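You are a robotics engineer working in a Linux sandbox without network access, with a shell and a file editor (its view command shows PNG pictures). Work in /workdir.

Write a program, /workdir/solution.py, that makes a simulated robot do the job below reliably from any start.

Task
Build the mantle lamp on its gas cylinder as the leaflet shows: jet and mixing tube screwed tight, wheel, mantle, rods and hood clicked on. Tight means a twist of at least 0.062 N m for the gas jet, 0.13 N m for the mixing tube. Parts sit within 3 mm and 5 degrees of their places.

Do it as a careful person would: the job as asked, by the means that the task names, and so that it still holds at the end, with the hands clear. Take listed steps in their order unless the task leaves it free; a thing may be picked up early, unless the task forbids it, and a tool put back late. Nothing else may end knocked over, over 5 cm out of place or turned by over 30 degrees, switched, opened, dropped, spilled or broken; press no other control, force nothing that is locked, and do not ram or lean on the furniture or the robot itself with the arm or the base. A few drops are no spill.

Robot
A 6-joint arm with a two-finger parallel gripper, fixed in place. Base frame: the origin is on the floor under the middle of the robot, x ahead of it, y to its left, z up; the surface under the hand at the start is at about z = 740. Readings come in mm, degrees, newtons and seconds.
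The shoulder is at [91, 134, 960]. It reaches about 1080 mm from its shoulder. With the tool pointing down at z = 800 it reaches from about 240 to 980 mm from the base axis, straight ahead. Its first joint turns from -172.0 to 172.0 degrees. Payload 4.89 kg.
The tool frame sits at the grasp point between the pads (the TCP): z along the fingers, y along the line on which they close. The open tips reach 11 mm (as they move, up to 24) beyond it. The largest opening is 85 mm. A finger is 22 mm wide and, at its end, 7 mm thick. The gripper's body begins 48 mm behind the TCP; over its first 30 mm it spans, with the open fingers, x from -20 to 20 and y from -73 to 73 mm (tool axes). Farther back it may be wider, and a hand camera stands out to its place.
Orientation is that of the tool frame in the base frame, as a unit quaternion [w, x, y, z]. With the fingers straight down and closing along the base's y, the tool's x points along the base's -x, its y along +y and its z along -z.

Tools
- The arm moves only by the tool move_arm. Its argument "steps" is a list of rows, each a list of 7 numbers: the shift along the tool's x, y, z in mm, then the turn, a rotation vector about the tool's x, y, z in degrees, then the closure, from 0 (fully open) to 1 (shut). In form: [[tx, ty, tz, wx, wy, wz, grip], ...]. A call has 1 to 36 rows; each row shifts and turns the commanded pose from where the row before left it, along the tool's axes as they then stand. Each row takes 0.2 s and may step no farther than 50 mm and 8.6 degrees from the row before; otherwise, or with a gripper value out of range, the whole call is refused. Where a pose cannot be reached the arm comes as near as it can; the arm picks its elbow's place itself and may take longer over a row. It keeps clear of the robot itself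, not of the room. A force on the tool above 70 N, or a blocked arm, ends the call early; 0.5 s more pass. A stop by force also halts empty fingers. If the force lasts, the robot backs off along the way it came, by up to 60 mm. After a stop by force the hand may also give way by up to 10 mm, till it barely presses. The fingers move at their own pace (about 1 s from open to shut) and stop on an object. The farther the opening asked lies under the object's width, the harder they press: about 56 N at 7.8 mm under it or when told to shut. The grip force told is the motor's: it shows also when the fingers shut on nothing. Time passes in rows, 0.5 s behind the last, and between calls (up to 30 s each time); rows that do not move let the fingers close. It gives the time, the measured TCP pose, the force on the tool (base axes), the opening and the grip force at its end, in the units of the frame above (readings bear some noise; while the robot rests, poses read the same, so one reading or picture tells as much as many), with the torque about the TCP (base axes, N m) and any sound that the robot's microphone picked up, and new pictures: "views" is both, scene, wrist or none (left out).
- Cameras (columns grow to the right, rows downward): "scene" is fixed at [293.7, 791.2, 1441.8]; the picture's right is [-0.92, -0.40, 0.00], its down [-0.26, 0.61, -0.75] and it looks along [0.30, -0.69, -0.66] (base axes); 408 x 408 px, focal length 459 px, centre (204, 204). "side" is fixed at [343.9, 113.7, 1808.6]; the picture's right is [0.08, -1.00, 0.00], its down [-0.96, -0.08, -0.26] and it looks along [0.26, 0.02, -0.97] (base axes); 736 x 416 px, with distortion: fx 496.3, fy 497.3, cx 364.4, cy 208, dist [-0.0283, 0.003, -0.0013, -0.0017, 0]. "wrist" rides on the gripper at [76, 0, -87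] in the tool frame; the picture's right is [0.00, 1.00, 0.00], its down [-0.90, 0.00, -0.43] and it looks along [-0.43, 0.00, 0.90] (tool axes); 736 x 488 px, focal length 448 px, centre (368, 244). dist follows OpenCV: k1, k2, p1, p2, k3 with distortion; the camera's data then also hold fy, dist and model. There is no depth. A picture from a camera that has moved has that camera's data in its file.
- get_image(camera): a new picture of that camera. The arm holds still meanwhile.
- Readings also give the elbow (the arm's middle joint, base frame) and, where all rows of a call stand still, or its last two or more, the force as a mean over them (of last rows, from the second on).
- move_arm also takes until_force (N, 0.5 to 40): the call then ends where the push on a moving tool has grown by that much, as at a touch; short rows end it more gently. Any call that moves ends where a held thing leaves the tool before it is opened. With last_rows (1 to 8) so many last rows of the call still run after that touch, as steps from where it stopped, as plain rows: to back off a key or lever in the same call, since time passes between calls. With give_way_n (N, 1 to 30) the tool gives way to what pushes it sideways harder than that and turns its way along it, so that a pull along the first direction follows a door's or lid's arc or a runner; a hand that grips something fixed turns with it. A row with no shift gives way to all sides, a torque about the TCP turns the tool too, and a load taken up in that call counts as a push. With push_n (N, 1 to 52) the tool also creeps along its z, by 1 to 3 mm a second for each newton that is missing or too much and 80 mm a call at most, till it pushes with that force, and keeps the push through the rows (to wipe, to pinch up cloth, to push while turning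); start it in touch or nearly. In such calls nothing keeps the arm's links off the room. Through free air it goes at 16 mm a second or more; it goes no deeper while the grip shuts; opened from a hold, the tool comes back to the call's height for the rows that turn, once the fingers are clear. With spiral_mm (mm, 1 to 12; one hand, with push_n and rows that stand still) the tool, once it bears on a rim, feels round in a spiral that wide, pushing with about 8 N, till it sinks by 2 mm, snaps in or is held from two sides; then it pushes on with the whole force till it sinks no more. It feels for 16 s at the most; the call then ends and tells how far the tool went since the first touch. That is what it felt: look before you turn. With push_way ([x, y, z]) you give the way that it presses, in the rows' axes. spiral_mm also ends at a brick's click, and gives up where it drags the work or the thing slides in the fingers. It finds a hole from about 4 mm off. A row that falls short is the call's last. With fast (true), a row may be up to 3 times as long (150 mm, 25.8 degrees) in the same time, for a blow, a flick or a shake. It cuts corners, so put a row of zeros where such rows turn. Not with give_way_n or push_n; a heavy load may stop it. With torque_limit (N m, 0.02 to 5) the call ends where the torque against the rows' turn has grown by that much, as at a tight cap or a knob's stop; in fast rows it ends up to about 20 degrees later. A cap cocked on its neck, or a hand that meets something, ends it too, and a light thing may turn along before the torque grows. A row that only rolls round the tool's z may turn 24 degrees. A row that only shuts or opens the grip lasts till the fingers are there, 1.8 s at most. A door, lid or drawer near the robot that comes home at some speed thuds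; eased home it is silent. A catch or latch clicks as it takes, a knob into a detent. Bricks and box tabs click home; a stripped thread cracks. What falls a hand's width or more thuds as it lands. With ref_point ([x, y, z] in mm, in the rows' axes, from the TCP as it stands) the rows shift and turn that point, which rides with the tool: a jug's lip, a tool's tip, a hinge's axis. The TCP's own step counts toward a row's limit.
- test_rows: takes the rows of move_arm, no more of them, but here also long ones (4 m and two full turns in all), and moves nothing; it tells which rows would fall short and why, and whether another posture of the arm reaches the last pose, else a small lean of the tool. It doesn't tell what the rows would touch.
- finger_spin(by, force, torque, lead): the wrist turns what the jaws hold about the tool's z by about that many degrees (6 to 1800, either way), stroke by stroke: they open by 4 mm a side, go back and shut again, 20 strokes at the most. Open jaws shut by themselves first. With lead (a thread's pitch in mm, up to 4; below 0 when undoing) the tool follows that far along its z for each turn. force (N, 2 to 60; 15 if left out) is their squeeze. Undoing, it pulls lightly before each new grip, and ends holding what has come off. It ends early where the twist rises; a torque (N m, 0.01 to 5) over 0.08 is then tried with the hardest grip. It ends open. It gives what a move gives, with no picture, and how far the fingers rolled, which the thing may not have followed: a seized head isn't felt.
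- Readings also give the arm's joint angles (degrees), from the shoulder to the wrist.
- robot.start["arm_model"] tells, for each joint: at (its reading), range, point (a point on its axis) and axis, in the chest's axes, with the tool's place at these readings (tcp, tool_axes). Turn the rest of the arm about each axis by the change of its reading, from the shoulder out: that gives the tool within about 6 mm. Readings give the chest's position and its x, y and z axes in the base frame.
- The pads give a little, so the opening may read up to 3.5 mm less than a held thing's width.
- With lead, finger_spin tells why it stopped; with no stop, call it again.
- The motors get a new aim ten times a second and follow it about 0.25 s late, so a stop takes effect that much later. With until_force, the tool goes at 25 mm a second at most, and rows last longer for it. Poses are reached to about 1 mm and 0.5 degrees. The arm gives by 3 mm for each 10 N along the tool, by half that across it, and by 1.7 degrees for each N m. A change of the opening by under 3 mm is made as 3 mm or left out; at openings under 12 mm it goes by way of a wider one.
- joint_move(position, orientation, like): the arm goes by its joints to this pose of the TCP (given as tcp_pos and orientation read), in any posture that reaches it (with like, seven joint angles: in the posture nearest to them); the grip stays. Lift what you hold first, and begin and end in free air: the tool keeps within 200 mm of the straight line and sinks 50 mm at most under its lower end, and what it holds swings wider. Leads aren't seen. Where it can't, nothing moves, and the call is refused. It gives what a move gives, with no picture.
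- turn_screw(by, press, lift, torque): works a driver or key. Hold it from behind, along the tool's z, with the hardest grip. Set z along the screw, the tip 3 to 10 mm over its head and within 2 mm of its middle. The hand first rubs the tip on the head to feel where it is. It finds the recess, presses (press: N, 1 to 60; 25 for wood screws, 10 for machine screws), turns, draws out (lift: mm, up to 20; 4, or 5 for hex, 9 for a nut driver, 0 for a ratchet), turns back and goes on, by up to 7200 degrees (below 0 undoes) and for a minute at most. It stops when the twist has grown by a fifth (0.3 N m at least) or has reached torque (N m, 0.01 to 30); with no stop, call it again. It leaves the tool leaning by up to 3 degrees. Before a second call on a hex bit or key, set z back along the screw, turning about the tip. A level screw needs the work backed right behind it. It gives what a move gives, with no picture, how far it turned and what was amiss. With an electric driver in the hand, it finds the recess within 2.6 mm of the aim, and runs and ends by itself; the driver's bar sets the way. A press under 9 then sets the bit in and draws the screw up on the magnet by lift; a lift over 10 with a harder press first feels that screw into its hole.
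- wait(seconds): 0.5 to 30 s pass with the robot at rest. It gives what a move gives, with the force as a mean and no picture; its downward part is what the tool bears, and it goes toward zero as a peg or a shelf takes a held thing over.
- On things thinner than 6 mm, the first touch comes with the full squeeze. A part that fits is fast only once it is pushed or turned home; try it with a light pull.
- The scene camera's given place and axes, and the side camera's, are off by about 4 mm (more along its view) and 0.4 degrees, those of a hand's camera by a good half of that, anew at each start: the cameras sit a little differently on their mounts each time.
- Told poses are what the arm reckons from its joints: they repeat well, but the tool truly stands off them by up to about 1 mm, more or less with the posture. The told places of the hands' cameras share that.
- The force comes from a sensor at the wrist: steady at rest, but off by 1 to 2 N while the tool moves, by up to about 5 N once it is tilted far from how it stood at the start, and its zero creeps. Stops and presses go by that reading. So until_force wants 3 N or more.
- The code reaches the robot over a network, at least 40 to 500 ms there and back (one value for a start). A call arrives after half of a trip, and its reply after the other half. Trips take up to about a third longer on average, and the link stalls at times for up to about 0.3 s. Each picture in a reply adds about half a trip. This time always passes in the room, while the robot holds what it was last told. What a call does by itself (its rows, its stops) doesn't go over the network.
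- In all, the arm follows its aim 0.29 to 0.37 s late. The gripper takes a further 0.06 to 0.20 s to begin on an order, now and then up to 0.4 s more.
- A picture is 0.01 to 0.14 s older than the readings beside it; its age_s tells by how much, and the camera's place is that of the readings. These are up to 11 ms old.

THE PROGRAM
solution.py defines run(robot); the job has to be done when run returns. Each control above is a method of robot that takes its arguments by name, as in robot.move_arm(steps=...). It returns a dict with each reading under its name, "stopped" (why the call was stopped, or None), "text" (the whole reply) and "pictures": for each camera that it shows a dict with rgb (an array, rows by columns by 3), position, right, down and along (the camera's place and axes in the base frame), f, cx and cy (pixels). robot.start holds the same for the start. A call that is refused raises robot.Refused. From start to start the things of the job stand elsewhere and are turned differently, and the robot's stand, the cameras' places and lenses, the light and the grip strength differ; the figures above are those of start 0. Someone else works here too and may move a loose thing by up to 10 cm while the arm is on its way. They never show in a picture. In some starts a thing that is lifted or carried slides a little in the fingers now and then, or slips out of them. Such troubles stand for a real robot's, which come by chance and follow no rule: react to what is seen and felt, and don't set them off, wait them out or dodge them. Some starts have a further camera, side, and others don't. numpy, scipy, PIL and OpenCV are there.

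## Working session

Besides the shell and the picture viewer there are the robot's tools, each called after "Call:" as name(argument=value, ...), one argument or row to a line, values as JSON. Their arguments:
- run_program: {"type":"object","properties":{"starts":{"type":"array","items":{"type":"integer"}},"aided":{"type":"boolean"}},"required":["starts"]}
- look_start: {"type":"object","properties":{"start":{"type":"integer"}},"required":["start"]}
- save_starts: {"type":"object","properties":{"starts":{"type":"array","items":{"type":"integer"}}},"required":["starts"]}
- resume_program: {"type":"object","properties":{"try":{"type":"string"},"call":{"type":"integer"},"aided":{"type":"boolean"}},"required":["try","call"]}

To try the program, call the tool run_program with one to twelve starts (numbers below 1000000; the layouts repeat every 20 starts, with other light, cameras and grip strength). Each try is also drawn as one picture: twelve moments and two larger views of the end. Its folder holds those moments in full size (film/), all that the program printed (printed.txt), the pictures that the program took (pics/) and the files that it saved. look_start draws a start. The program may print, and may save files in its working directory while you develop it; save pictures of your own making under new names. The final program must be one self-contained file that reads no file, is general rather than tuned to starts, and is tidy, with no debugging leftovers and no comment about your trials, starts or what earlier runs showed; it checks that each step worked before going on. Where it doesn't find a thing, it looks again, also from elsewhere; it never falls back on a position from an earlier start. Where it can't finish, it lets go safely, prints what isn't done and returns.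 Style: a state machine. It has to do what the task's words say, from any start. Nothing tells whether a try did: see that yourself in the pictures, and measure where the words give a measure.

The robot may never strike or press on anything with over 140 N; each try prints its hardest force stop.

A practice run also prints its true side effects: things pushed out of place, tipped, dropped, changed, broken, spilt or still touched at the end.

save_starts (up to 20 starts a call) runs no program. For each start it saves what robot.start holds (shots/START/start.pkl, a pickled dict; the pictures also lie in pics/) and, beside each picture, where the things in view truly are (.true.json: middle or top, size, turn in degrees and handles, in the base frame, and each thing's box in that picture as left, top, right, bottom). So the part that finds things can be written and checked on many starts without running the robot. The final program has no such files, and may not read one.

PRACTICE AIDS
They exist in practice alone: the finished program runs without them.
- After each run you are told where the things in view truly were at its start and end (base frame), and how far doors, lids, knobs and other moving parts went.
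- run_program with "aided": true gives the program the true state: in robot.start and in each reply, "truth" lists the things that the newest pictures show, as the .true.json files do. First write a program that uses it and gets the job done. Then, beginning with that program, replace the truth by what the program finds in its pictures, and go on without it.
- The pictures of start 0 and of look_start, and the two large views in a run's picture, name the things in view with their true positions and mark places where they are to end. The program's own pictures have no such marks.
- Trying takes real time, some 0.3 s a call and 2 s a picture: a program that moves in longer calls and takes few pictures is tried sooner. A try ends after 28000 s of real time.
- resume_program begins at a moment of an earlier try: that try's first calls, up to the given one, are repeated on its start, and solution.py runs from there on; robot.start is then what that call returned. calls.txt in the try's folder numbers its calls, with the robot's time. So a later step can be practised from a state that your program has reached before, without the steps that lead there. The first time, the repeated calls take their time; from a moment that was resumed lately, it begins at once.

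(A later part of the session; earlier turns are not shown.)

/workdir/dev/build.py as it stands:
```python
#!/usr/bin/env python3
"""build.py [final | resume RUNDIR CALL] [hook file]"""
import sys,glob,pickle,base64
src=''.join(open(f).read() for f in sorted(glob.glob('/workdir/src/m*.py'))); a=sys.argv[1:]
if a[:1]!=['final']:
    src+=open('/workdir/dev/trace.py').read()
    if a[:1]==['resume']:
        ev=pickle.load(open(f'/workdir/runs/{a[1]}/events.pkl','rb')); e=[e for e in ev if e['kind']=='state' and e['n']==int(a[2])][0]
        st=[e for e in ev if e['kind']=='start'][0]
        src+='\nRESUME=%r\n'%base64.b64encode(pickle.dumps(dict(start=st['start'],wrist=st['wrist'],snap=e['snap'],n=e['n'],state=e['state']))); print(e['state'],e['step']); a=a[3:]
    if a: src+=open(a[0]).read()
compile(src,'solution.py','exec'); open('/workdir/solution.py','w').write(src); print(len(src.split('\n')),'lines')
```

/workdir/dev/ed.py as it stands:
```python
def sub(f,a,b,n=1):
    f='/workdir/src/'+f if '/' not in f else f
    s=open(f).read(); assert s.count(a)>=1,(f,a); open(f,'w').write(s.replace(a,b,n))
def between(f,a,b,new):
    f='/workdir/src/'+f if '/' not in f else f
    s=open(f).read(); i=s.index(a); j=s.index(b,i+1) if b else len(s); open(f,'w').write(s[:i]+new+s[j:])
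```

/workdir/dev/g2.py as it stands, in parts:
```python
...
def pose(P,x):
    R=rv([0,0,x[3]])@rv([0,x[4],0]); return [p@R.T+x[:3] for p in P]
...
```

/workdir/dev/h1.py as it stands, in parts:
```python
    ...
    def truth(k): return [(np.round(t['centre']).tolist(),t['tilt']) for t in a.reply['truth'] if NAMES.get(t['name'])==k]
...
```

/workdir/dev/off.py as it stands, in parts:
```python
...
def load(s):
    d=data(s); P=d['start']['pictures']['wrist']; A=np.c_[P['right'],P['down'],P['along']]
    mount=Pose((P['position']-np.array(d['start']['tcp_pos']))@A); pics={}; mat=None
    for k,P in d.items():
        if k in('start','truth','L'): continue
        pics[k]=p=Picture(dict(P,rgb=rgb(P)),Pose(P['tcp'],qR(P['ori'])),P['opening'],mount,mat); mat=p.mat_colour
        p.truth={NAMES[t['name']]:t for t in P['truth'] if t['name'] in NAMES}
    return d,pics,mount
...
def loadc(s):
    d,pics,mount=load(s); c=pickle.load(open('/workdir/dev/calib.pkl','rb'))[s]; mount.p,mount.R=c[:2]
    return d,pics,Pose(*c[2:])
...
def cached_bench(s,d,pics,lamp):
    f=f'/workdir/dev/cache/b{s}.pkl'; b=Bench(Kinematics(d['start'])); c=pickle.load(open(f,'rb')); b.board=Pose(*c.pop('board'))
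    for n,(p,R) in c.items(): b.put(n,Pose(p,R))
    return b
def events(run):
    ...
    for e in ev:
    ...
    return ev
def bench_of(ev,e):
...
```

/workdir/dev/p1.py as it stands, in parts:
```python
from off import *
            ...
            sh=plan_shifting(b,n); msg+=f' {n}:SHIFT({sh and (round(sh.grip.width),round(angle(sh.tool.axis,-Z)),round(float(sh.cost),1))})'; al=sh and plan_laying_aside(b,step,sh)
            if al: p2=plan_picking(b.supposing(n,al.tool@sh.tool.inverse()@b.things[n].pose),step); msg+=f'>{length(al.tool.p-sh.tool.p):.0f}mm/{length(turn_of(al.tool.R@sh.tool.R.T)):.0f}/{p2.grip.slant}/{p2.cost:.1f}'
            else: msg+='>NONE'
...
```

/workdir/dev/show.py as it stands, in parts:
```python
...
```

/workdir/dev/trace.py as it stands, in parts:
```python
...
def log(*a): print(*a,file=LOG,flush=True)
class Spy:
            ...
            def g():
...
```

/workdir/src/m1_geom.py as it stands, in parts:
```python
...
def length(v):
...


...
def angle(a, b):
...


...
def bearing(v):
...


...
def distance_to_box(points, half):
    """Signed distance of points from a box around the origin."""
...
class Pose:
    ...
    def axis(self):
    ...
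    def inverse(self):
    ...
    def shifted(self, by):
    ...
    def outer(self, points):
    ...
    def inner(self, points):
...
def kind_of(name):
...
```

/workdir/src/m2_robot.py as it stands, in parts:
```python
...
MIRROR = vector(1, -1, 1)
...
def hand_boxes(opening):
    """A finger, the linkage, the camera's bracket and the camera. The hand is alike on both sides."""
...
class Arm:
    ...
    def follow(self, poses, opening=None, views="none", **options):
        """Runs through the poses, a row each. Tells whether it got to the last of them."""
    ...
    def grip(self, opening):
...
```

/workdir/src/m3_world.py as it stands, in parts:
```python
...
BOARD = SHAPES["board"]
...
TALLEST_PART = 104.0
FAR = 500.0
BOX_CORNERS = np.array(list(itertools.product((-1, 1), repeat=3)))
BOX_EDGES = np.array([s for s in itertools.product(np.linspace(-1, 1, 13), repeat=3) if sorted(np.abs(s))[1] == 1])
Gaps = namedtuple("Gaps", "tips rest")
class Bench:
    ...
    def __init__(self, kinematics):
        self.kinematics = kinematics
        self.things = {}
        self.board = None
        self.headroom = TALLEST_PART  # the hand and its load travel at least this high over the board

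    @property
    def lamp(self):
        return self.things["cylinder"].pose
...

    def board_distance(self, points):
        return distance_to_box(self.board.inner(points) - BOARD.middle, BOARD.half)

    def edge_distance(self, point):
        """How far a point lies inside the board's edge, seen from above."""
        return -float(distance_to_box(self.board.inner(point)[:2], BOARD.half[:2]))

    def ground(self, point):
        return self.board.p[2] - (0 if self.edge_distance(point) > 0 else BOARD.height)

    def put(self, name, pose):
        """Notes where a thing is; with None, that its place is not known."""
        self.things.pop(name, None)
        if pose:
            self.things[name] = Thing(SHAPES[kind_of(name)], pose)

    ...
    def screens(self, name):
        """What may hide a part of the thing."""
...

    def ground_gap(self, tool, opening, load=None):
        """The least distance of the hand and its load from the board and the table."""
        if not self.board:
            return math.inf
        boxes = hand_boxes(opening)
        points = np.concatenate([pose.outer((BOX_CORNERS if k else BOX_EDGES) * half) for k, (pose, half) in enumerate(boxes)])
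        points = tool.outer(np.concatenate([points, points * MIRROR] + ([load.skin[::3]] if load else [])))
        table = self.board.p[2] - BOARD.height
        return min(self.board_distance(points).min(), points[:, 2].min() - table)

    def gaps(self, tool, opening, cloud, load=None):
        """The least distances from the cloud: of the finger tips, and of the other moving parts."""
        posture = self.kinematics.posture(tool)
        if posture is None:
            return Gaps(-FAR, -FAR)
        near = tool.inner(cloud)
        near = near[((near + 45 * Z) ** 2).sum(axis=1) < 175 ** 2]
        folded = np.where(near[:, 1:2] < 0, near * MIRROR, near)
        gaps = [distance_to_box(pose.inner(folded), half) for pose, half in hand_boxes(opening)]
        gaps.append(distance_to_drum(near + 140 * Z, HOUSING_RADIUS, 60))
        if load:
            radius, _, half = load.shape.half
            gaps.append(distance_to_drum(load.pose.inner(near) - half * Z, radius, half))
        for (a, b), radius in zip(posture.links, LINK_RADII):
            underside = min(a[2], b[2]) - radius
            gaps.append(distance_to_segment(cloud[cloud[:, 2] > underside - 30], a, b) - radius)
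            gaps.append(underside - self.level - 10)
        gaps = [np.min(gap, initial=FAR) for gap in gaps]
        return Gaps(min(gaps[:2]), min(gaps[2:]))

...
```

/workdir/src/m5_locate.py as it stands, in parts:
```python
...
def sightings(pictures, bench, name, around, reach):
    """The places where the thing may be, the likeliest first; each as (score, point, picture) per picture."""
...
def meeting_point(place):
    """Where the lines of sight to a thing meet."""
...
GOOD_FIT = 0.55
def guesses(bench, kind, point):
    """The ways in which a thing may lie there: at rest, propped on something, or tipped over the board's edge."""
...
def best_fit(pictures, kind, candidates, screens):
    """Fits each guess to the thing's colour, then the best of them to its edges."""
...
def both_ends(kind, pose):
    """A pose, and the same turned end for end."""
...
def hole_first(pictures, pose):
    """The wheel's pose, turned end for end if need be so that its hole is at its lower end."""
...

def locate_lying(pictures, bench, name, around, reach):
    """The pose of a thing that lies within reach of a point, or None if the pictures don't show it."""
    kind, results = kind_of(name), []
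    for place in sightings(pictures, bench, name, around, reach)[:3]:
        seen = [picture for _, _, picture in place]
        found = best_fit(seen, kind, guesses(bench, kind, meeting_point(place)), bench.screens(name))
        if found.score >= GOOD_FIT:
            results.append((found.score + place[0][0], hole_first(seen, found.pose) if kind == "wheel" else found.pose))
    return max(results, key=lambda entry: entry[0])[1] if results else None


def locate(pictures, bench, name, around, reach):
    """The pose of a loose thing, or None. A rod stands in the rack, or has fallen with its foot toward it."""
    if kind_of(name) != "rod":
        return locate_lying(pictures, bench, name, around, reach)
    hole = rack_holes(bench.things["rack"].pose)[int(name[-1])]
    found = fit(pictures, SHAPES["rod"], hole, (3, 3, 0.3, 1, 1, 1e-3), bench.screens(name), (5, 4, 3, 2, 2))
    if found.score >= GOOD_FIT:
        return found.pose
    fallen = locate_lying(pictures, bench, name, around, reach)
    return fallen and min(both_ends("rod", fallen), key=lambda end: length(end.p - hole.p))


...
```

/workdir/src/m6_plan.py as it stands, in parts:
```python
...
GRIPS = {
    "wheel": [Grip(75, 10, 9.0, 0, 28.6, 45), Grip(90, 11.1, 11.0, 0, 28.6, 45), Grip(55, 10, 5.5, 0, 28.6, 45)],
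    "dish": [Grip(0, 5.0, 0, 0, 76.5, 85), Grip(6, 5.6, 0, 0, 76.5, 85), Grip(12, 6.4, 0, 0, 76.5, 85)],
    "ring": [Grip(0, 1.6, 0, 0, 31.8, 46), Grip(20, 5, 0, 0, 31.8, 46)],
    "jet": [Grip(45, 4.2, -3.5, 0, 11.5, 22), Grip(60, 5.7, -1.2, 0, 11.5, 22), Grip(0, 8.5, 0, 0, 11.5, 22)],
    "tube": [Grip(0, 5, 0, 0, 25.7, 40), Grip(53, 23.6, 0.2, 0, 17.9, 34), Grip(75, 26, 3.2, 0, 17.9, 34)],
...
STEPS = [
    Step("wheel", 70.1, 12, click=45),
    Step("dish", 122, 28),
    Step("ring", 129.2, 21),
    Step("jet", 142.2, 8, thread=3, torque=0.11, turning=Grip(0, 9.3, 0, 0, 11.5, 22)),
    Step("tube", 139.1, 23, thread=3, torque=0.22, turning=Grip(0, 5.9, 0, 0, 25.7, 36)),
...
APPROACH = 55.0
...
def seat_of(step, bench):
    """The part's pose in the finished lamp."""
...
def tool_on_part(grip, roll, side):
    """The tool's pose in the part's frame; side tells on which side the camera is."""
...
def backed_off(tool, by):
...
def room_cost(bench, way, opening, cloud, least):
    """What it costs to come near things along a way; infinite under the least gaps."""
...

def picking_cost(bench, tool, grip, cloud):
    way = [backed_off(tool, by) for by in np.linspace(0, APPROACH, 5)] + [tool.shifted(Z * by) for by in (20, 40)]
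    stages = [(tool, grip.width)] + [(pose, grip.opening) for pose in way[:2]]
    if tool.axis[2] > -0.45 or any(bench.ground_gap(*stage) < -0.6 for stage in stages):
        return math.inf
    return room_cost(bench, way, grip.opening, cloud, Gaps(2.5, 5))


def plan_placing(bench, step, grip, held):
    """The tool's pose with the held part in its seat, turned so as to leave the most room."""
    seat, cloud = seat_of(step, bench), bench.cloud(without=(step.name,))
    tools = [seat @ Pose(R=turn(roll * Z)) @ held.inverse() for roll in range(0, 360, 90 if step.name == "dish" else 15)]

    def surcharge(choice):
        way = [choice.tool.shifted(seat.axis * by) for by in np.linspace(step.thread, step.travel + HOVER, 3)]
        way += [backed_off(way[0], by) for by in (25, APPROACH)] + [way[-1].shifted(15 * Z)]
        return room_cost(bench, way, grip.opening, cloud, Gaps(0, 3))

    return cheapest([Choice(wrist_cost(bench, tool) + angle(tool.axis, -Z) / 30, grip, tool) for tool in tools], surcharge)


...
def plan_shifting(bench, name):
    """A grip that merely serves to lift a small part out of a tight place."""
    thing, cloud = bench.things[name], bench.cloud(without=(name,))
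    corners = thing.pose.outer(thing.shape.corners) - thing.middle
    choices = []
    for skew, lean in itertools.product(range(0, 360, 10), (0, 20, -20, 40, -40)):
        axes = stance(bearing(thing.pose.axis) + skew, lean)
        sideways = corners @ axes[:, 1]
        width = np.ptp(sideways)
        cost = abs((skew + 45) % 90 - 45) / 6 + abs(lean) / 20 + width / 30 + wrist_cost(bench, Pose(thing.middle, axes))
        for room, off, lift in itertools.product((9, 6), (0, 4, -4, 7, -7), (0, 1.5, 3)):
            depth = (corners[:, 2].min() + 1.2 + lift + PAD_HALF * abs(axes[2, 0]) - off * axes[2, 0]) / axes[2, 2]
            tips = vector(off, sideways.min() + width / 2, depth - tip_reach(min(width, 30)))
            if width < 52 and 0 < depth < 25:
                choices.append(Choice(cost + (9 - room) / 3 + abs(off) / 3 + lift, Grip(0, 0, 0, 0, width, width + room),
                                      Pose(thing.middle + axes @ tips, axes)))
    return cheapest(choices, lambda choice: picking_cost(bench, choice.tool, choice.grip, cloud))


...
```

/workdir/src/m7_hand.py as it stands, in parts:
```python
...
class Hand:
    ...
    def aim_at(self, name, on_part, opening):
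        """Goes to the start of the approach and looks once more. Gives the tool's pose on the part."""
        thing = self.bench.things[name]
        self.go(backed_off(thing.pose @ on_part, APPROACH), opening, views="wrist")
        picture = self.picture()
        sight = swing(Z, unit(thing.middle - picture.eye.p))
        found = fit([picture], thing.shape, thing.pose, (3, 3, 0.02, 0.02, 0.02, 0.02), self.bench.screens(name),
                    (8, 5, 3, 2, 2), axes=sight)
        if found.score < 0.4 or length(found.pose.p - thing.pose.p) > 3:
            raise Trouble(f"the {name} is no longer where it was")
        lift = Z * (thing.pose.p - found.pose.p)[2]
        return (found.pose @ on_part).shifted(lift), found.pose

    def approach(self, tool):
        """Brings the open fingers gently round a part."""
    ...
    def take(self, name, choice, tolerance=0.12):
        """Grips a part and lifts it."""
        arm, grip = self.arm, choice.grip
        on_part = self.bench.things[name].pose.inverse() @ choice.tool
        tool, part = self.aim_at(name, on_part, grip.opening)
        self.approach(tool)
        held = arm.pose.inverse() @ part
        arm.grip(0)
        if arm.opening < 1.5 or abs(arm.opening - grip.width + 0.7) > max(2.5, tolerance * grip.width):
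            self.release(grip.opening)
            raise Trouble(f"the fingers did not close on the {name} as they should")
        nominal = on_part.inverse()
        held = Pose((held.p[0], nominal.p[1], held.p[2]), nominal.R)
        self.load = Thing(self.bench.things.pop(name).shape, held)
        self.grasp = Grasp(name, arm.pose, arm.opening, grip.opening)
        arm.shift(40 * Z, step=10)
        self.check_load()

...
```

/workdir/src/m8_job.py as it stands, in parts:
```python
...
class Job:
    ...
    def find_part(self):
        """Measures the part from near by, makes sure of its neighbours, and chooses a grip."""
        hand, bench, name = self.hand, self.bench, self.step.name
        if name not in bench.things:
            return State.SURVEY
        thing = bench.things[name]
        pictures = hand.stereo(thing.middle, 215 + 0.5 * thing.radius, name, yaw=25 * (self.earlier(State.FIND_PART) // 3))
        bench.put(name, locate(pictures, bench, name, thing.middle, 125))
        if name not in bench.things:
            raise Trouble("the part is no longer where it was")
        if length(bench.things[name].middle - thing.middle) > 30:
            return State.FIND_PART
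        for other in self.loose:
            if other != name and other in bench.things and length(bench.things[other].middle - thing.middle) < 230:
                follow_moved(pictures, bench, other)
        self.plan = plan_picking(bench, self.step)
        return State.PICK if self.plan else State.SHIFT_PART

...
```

View /workdir/view/a.png

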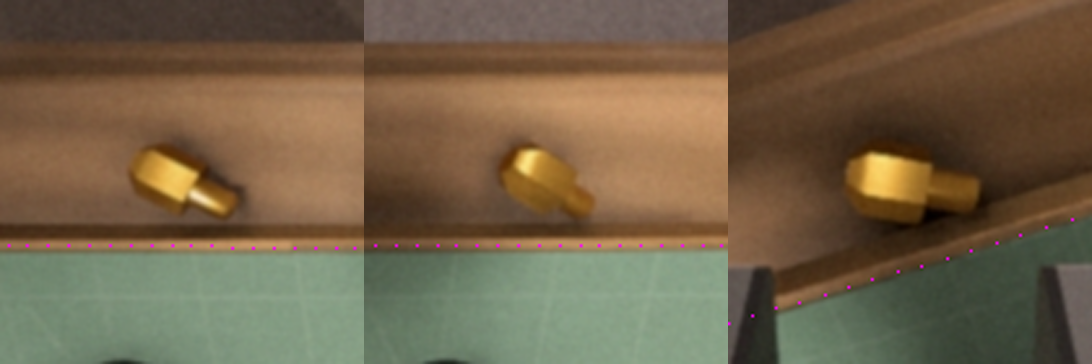

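```bash
cd /workdir && cat > /tmp/e.py <<'EOF'
import sys; sys.path.insert(0,'/workdir/dev')
from ed import *
sub('m3_world.py','''        return distance_to_box(self.board.inner(points) - BOARD.middle, BOARD.half)''','''        return distance_to_box(self.board.inner(points) - BOARD.middle, BOARD.half + EDGE_MARGIN * (X + Y))''')
sub('m3_world.py','FAR = 500.0','EDGE_MARGIN = 2.4\nFAR = 500.0')
sub('m3_world.py','''over the board

''','''over the board
        self.failed_grips = []  # poses of the tool in which a part could not be taken

''')
sub('m6_plan.py','''    return room_cost(bench, way, grip.opening, cloud, Gaps(2.5, 5))
''','''    failures = sum(length(tool.p - failed.p) < 12 and angle(tool.axis, failed.axis) < 10
                   and abs(tool.R[:, 1] @ failed.R[:, 1]) > 0.97 for failed in bench.failed_grips)
    return 3 * failures + room_cost(bench, way, grip.opening, cloud, Gaps(2.5, 5))
''')
sub('m6_plan.py','(0, 4, -4, 7, -7), (0, 1.5, 3)','(0, 2, -2, 4, -4, 7, -7), (0, 1.5, 3)')
sub('m7_hand.py','''        self.approach(tool)
        held = arm.pose.inverse() @ part
''','''        self.bench.failed_grips.append(tool)  # until it proves good
        self.approach(tool)
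        held = arm.pose.inverse() @ part
''')
sub('m7_hand.py','''        nominal = on_part.inverse()
''','''        self.bench.failed_grips.pop()
        nominal = on_part.inverse()
''')
sub('m7_hand.py','f"the {name} is no longer where it was"','"the part is no longer where it was"')
sub('m7_hand.py','f"the fingers did not close on the {name} as they should"','"the fingers did not close on the part as they should"')
sub('/workdir/dev/p1.py',"/{p2.grip.slant}/{p2.cost:.1f}'","/{p2 and (p2.grip.slant,round(float(p2.cost),1))}'")
EOF
python /tmp/e.py; cd dev; cat > g5.py <<'EOF'
from off import *
run='024_start15'; ev=events(run); e=[e for e in ev if e['kind']=='state' and e['state']=='SHIFT_PART'][0]; b=bench_of(ev,e)
for k in range(4):
    t=time.time(); pl=plan_shifting(b,'jet'); print(round(pl.grip.width,1),round(pl.grip.opening,1),round(pl.cost,1),pl.tool.p,round(bearing(pl.tool.R[:,1])),round(angle(pl.tool.axis,-Z)),round(b.ground_gap(pl.tool,pl.grip.opening),1),round(time.time()-t,1)); b.failed_grips.append(pl.tool)
print(b.things['jet'].middle,bearing(b.things['jet'].pose.axis))
EOF
python g5.py; (python p1.py 0 1 2 3 4 5 6 7 8 9 > /tmp/a.txt &  python p1.py 10 11 12 13 14 15 16 17 18 19 > /tmp/b.txt; wait); cat /tmp/a.txt /tmp/b.txt
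```

```text
20.0 29.0 6.4 [548.15 229.47 764.03] 81 0 0.6 0.2
19.3 28.3 9.0 [542.88 228.12 765.46] 91 40 0.6 0.5
20.0 29.0 9.4 [548.15 229.47 764.03] 81 0 0.6 0.5
19.3 28.3 9.5 [555.52 228.26 766.36] 91 20 0.7 0.5
[555.09 228.52 744.69] -119.36355299297632
0  jet:SHIFT((10, 0, 1.6))>85mm/0/(60, 4.4) 5.2
1  ring:20/4.1 jet:60^/5.2 1.0
2  jet:SHIFT((20, 0, 0.7))>125mm/90/(45, 2.8) tube:SHIFT((26, 0, 4.3))>169mm/0/(53, 3.3) 3.2
3  mantle:75^/6.4 0.9
4  jet:SHIFT((20, 20, 1.7))>96mm/0/(45, 2.8) tube:SHIFT((26, 40, 3.0))>280mm/90/(53, 4.5) mantle:SHIFT((44, 20, 2.5))>99mm/0/(60, 2.1) 2.7
5  jet:SHIFT((16, 0, 9.6))>67mm/0/(45, 3.0) tube:SHIFT((29, 40, 6.8))>233mm/90/(75, 5.1) 7.2
6  0.9
7  jet:60/6.8 1.0
8  jet:45^/4.4 tube:SHIFT((26, 40, 2.9))>92mm/90/(53, 2.9) 1.2
9  jet:SHIFT((12, 0, 4.5))>160mm/90/(45, 2.8) sleeve:SHIFT((25, 0, 0.9))>60mm/90/None 6.5
10  jet:SHIFT(None)>NONE tube:SHIFT((26, 0, 1.7))>164mm/0/(75, 5.2) sleeve:SHIFT((25, 0, 0.8))>43mm/90/None 7.6
11  tube:SHIFT((46, 20, 2.6))>33mm/0/(53, 3.2) 0.9
12  jet:SHIFT((10, 0, 0.4))>191mm/0/(45, 3.5) tube:75^/5.1 6.1
13  tube:75^/4.6 1.1
14  jet:60/6.7 1.0
15  jet:SHIFT((20, 0, 6.4))>102mm/0/(45, 3.0) tube:SHIFT((26, 0, 1.8))>172mm/0/(75, 4.5) mantle:75/4.8 2.1
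16  tube:SHIFT((26, 0, 1.0))>165mm/180/(53, 3.2) 1.2
17  jet:SHIFT((20, 0, 1.3))>86mm/0/(45, 3.0) tube:SHIFT((46, 0, 2.1))>201mm/90/(53, 2.9) mantle:SHIFT((45, 0, 1.6))>137mm/0/(60, 2.1) 1.7
18  jet:60/4.5 tube:SHIFT((46, 0, 2.4))>176mm/90/(53, 2.8) sleeve:SHIFT((25, 0, 3.2))>125mm/0/(20, 1.8) 1.6
19  sleeve:SHIFT((25, 0, 0.9))>54mm/90/None mantle:48/4.5 2.5
```

```bash
cd /workdir/dev; cat > g6.py <<'EOF'
from off import *
for s in (9,10,19):
    d,pics,lamp=loadc(s); b=cached_bench(s,d,pics,lamp)
    for step in STEPS[:6]:
        n=step.name; ps=[pics[n+str(k)] for k in (0,1) if n+str(k) in pics]
        f=ps and locate(ps,b,n,b.things[n].middle,125)
        if f: b.put(n,f)
        if n in('jet','sleeve'):
            t=b.things[n]; tr=[p.truth[n] for p in ps if n in p.truth]
            print(s,n,t.middle,round(angle(t.pose.axis,Z)),round(bearing(t.pose.axis)),'edge',round(b.edge_distance(t.middle),1),tr and (tr[0]['centre'],tr[0]['tilt']),sorted((round(float(np.linalg.norm(o.skin-t.middle,axis=1).min())),k) for k,o in b.things.items() if k!=n)[:2])
        if n=='sleeve':
            print([ (g.slant,[ (lambda p:p and round(float(p.cost),1))(plan_placing(b,step,g,tool_on_part(g,0,side).inverse())) for side in (1,-1)]) for g in GRIPS[n]])
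        b.put(n,seat_of(step,b))
EOF
python g6.py; grep -A12 "^FIND_PART jet" ../runs/022_start10/log.txt | head -30 | cut -c1-130
```

```text
9 jet [553.63 -90.88 744.55] 90 25 edge -11.5 ([554.0, -91.0, 745.0], 90) [(72, 'mantle'), (103, 'block')]
9 sleeve [573.54  36.46 756.99] 177 60 edge 8.3 ([574.0, 36.0, 757.0], 0) [(71, 'block'), (153, 'cylinder')]
[(0, [0.8, 0.8]), (20, [0.7, 0.7]), (45, [1.8, 2.0])]
10 jet [457.91  33.45 748.46] 132 149 edge -6.1 ([459.0, 33.0, 749.0], 133) [(76, 'block'), (85, 'tube')]
10 sleeve [472.2  138.97 756.96] 179 13 edge 8.0 ([473.0, 139.0, 757.0], 0) [(108, 'block'), (141, 'cylinder')]
[(0, [0.8, 0.8]), (20, [0.7, 0.7]), (45, [1.8, 1.9])]
19 jet [562.68 268.09 755.85] 90 -157 edge 47.0 ([562.0, 267.0, 756.0], 90) [(41, 'rack'), (59, 'rod 0')]
19 sleeve [525.76 164.76 757.55] 179 -58 edge 9.9 ([525.0, 164.0, 757.0], 0) [(140, 'rack'), (141, 'cylinder')]
[(0, [0.8, 0.8]), (20, [0.7, 0.7]), (45, [1.8, 1.9])]
FIND_PART jet (call 73) 
  74 t184 move9  p[453.3 132.7 876.8] F[ 0.5  0.2 -0.1] w84.8 PIC 
    truth [459.0, 33.0, 749.0] tilt 132 yaw -121.0 truth-belief [ 2.8 -1.7  2.5]
  75 t187 move7  p[453.5 -62.  877.1] F[-0.3  0.5 -0.2] w84.8 PIC 
    truth [459.0, 33.0, 749.0] tilt 132 yaw -121.0 truth-belief [ 2.8 -1.7  2.5]
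SHIFT_PART jet (call 75) 
  76 t193 move10  p[450.6  33.9 820.3] F[-0.3  0.5  0.6] w23.2 PIC 
    truth [459.0, 33.0, 749.0] tilt 132 yaw -121.0 truth-belief [ 1.1 -0.4  0.3]
  77 t195 move4  p[451.5  34.5 819.6] F[-0.3  0.4  0.2] w23.2  
  78 t196 move4  p[451.   35.2 820.6] F[-0.1  0.4 -0.4] w23.2  
  79 t198 move4  p[450.5  34.  820.2] F[-0.3  0.4  0.1] w23.2  
  80 t201 move11 {'until_force': 6} p[451.3  34.3 765.1] F[-0.2  0.2  0.3] w23.2  
  81 t203 move4  p[450.2  35.  765. ] F[-0.2  0.5  0. ] w23.2  
--
FIND_PART jet (call 94) 
  95 t230 move8  p[511.6 345.4 888.7] F[ 0.2  0.2 -0.2] w85.3 PIC 
    truth [521.0, 247.0, 756.0] tilt 90 yaw -89.0 truth-belief [ 6.1 -2.  -2.1]
  96 t232 move7  p[511.5 152.4 889.5] F[ 0.   0.9 -0.4] w85.3 PIC 
    truth [521.0, 247.0, 756.0] tilt 90 yaw -89.0 truth-belief [ 6.1 -2.  -2.1]
PICK jet (call 96) (45, array([-0.7, -0. , -0.7]), np.float64(2.8))
  97 t237 move13  p[469.8 246.  816. ] F[-2.5  1.  -0.7] w21.6 PIC 
    truth [521.0, 247.0, 756.0] tilt 90 yaw -89.0 truth-belief [ 0.9  0.4 -0.3]
  98 t240 move11 {'until_force': 6} p[508.9 246.5 776.9] F[-2.5  1.  -0.5] w21.6  
  99 t242 move4  p[508.4 246.2 776.8] F[-2.8  0.8 -1. ] w21.6  
  100 t244 move1  p[508.4 246.3 776.8] F[-2.5  1.  -0.8] w11.6  
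  101 t244 move1  p[508.4 246.2 776.8] F[-2.5  1.  -0.8] w11.6 PIC 
    truth [521.0, 247.0, 756.0] tilt 90 yaw -89.0 truth-belief [1.1 0.8 0.3]
```

```bash
cd /workdir && cat > /tmp/e.py <<'EOF'
import sys; sys.path.insert(0,'/workdir/dev')
from ed import *
between('m3_world.py','    def board_distance','    def edge_distance','')
sub('m3_world.py','EDGE_MARGIN = 2.4\n','')
between('m3_world.py','    def ground_gap','    def gaps(','''    def ground_gap(self, tool, opening, load=None, margin=0.0):
        """The least distance of the hand and its load from the table and the board, widened by a margin."""
        if not self.board:
            return math.inf
        points = np.concatenate([pose.outer((BOX_CORNERS if k else BOX_EDGES) * half)
                                 for k, (pose, half) in enumerate(hand_boxes(opening))])
        points = self.board.inner(tool.outer(np.concatenate([points, points * MIRROR] + ([load.skin] if load else []))))
        return min(distance_to_box(points - BOARD.middle, BOARD.half + margin * (X + Y)).min(),
                   points[:, 2].min() + BOARD.height)

''')
between('m6_plan.py','def picking_cost','def plan_placing','''def picking_cost(bench, tool, grip, cloud):
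    """What it costs to take a part with the tool in that pose: for nearness to things, and for earlier failures."""
    way = [backed_off(tool, by) for by in np.linspace(0, APPROACH, 5)] + [tool.shifted(Z * by) for by in (20, 40)]
    stages = [(tool, grip.width)] + [(pose, grip.opening) for pose in way[:2]]

    def scrapes(margin):
        return any(bench.ground_gap(pose, opening, margin=margin) < -0.6 for pose, opening in stages)

    if tool.axis[2] > -0.45 or scrapes(1.0):
        return math.inf
    failures = sum(length(tool.p - failed.p) < 12 and angle(tool.axis, failed.axis) < 10
                   and abs(tool.R[:, 1] @ failed.R[:, 1]) > 0.97 for failed in bench.failed_grips)
    return 4 * scrapes(2.4) + 3 * failures + room_cost(bench, way, grip.opening, cloud, Gaps(2.5, 5))


''')
sub('m6_plan.py','(0, 2, -2, 4, -4, 7, -7), (0, 1.5, 3)','(0, 3, -3, 5, -5, 7, -7, 9, -9), (0, 1.5, 3)')
between('m5_locate.py','def locate_lying','def locate(','''def right_way_round(pictures, kind, pose):
    """Settles which end is which, where the outline doesn't tell."""
    if kind in ("ring", "sleeve"):
        return max(both_ends(kind, pose), key=lambda end: end.axis[2])
    return hole_first(pictures, pose) if kind == "wheel" else pose


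def locate_lying(pictures, bench, name, around, reach):
    """The pose of a thing that lies within reach of a point, or None if the pictures don't show it."""
    kind, results = kind_of(name), []
    for place in sightings(pictures, bench, name, around, reach)[:3]:
        seen = [picture for _, _, picture in place]
        found = best_fit(seen, kind, guesses(bench, kind, meeting_point(place)), bench.screens(name))
        if found.score >= GOOD_FIT:
            results.append((found.score + place[0][0], right_way_round(seen, kind, found.pose)))
    return max(results, key=lambda entry: entry[0])[1] if results else None


''')
EOF
python /tmp/e.py; grep -n "board_distance\|\.ground(" src/*.py; cd dev; python g5.py; (python p1.py 0 2 4 5 9 > /tmp/a.txt &  python p1.py 10 12 15 17 18 19 > /tmp/b.txt; wait); cat /tmp/a.txt /tmp/b.txt
```

```text
20.0 29.0 6.4 [548.15 229.47 764.03] 81 0 0.7 0.2
19.3 28.3 7.6 [544.01 228.13 766.36] 91 20 0.7 0.4
20.0 29.0 8.0 [553.38 228.61 766.33] 81 20 0.7 0.5
20.0 29.0 9.4 [548.15 229.47 764.03] 81 0 0.7 0.8
[555.09 228.52 744.69] -119.36355299297632
0  jet:SHIFT((10, 0, 1.6))>85mm/0/(60, 4.4) 4.9
2  jet:SHIFT((20, 0, 0.7))>125mm/90/(45, 2.8) tube:SHIFT((26, 0, 4.5))>169mm/0/(53, 3.3) 3.2
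4  jet:SHIFT((20, 20, 1.7))>96mm/0/(45, 2.8) tube:SHIFT((26, 40, 3.0))>280mm/90/(53, 4.5) mantle:SHIFT((44, 20, 2.5))>99mm/0/(60, 2.1) 2.9
5  jet:SHIFT((19, 0, 8.6))>67mm/0/(45, 3.0) tube:SHIFT((29, 40, 6.8))>233mm/90/(75, 5.1) 6.7
9  jet:SHIFT((10, 0, 3.5))>157mm/90/(45, 2.8) 6.6
10  jet:SHIFT((14, 0, 8.5))>223mm/0/None tube:SHIFT((26, 0, 1.7))>164mm/0/(75, 5.2) 3.5
12  jet:SHIFT((10, 0, 0.4))>191mm/0/(45, 3.5) tube:75^/5.1 6.1
15  jet:SHIFT((20, 0, 6.4))>102mm/0/(45, 3.0) tube:SHIFT((26, 0, 1.8))>172mm/0/(75, 4.5) mantle:75/4.8 2.2
17  jet:SHIFT((20, 0, 1.3))>86mm/0/(45, 3.0) tube:SHIFT((46, 0, 2.1))>201mm/90/(53, 2.9) mantle:SHIFT((45, 0, 1.6))>137mm/0/(60, 2.1) 1.9
18  jet:60/4.5 tube:SHIFT((46, 0, 2.4))>176mm/90/(53, 2.8) sleeve:45^/9.9 1.1
19  mantle:48/4.5 0.9
```

```bash
cd /workdir && python - <<'EOF'
import sys; sys.path.insert(0,'/workdir/dev')
from ed import *
between('m3_world.py','    def ground(self','    def put(','')
EOF
cat > dev/h2.py <<'EOF'
def HOOK(job):
    a,hand=job.arm,job.hand; rng=np.random.default_rng(int(abs(a.pose.p.sum()*1000))+SEED); done=set(); follow=a.follow
    def f(poses,opening=None,views='none',**k):
        n=job.step.name
        if hand.load and views=='wrist' and len(poses)>8 and n not in done:
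            done.add(n)
            if rng.random()<CHANCE:
                i=int(rng.integers(1,max(3,int(len(poses)*0.55)))); follow(poses[:i]); follow(poses[i:i+2],min(85,hand.grasp.width+14)); follow([a.aim]*2); follow([a.aim],0)
                log('    INJECTED DROP',n,a.pose.p); print('drop',n,end='; '); return False
        return follow(poses,opening,views,**k)
    a.follow=f; job.run()
SEED=1; CHANCE=0.5
EOF
python dev/build.py dev/h2.py
```

```text
1877 lines
```

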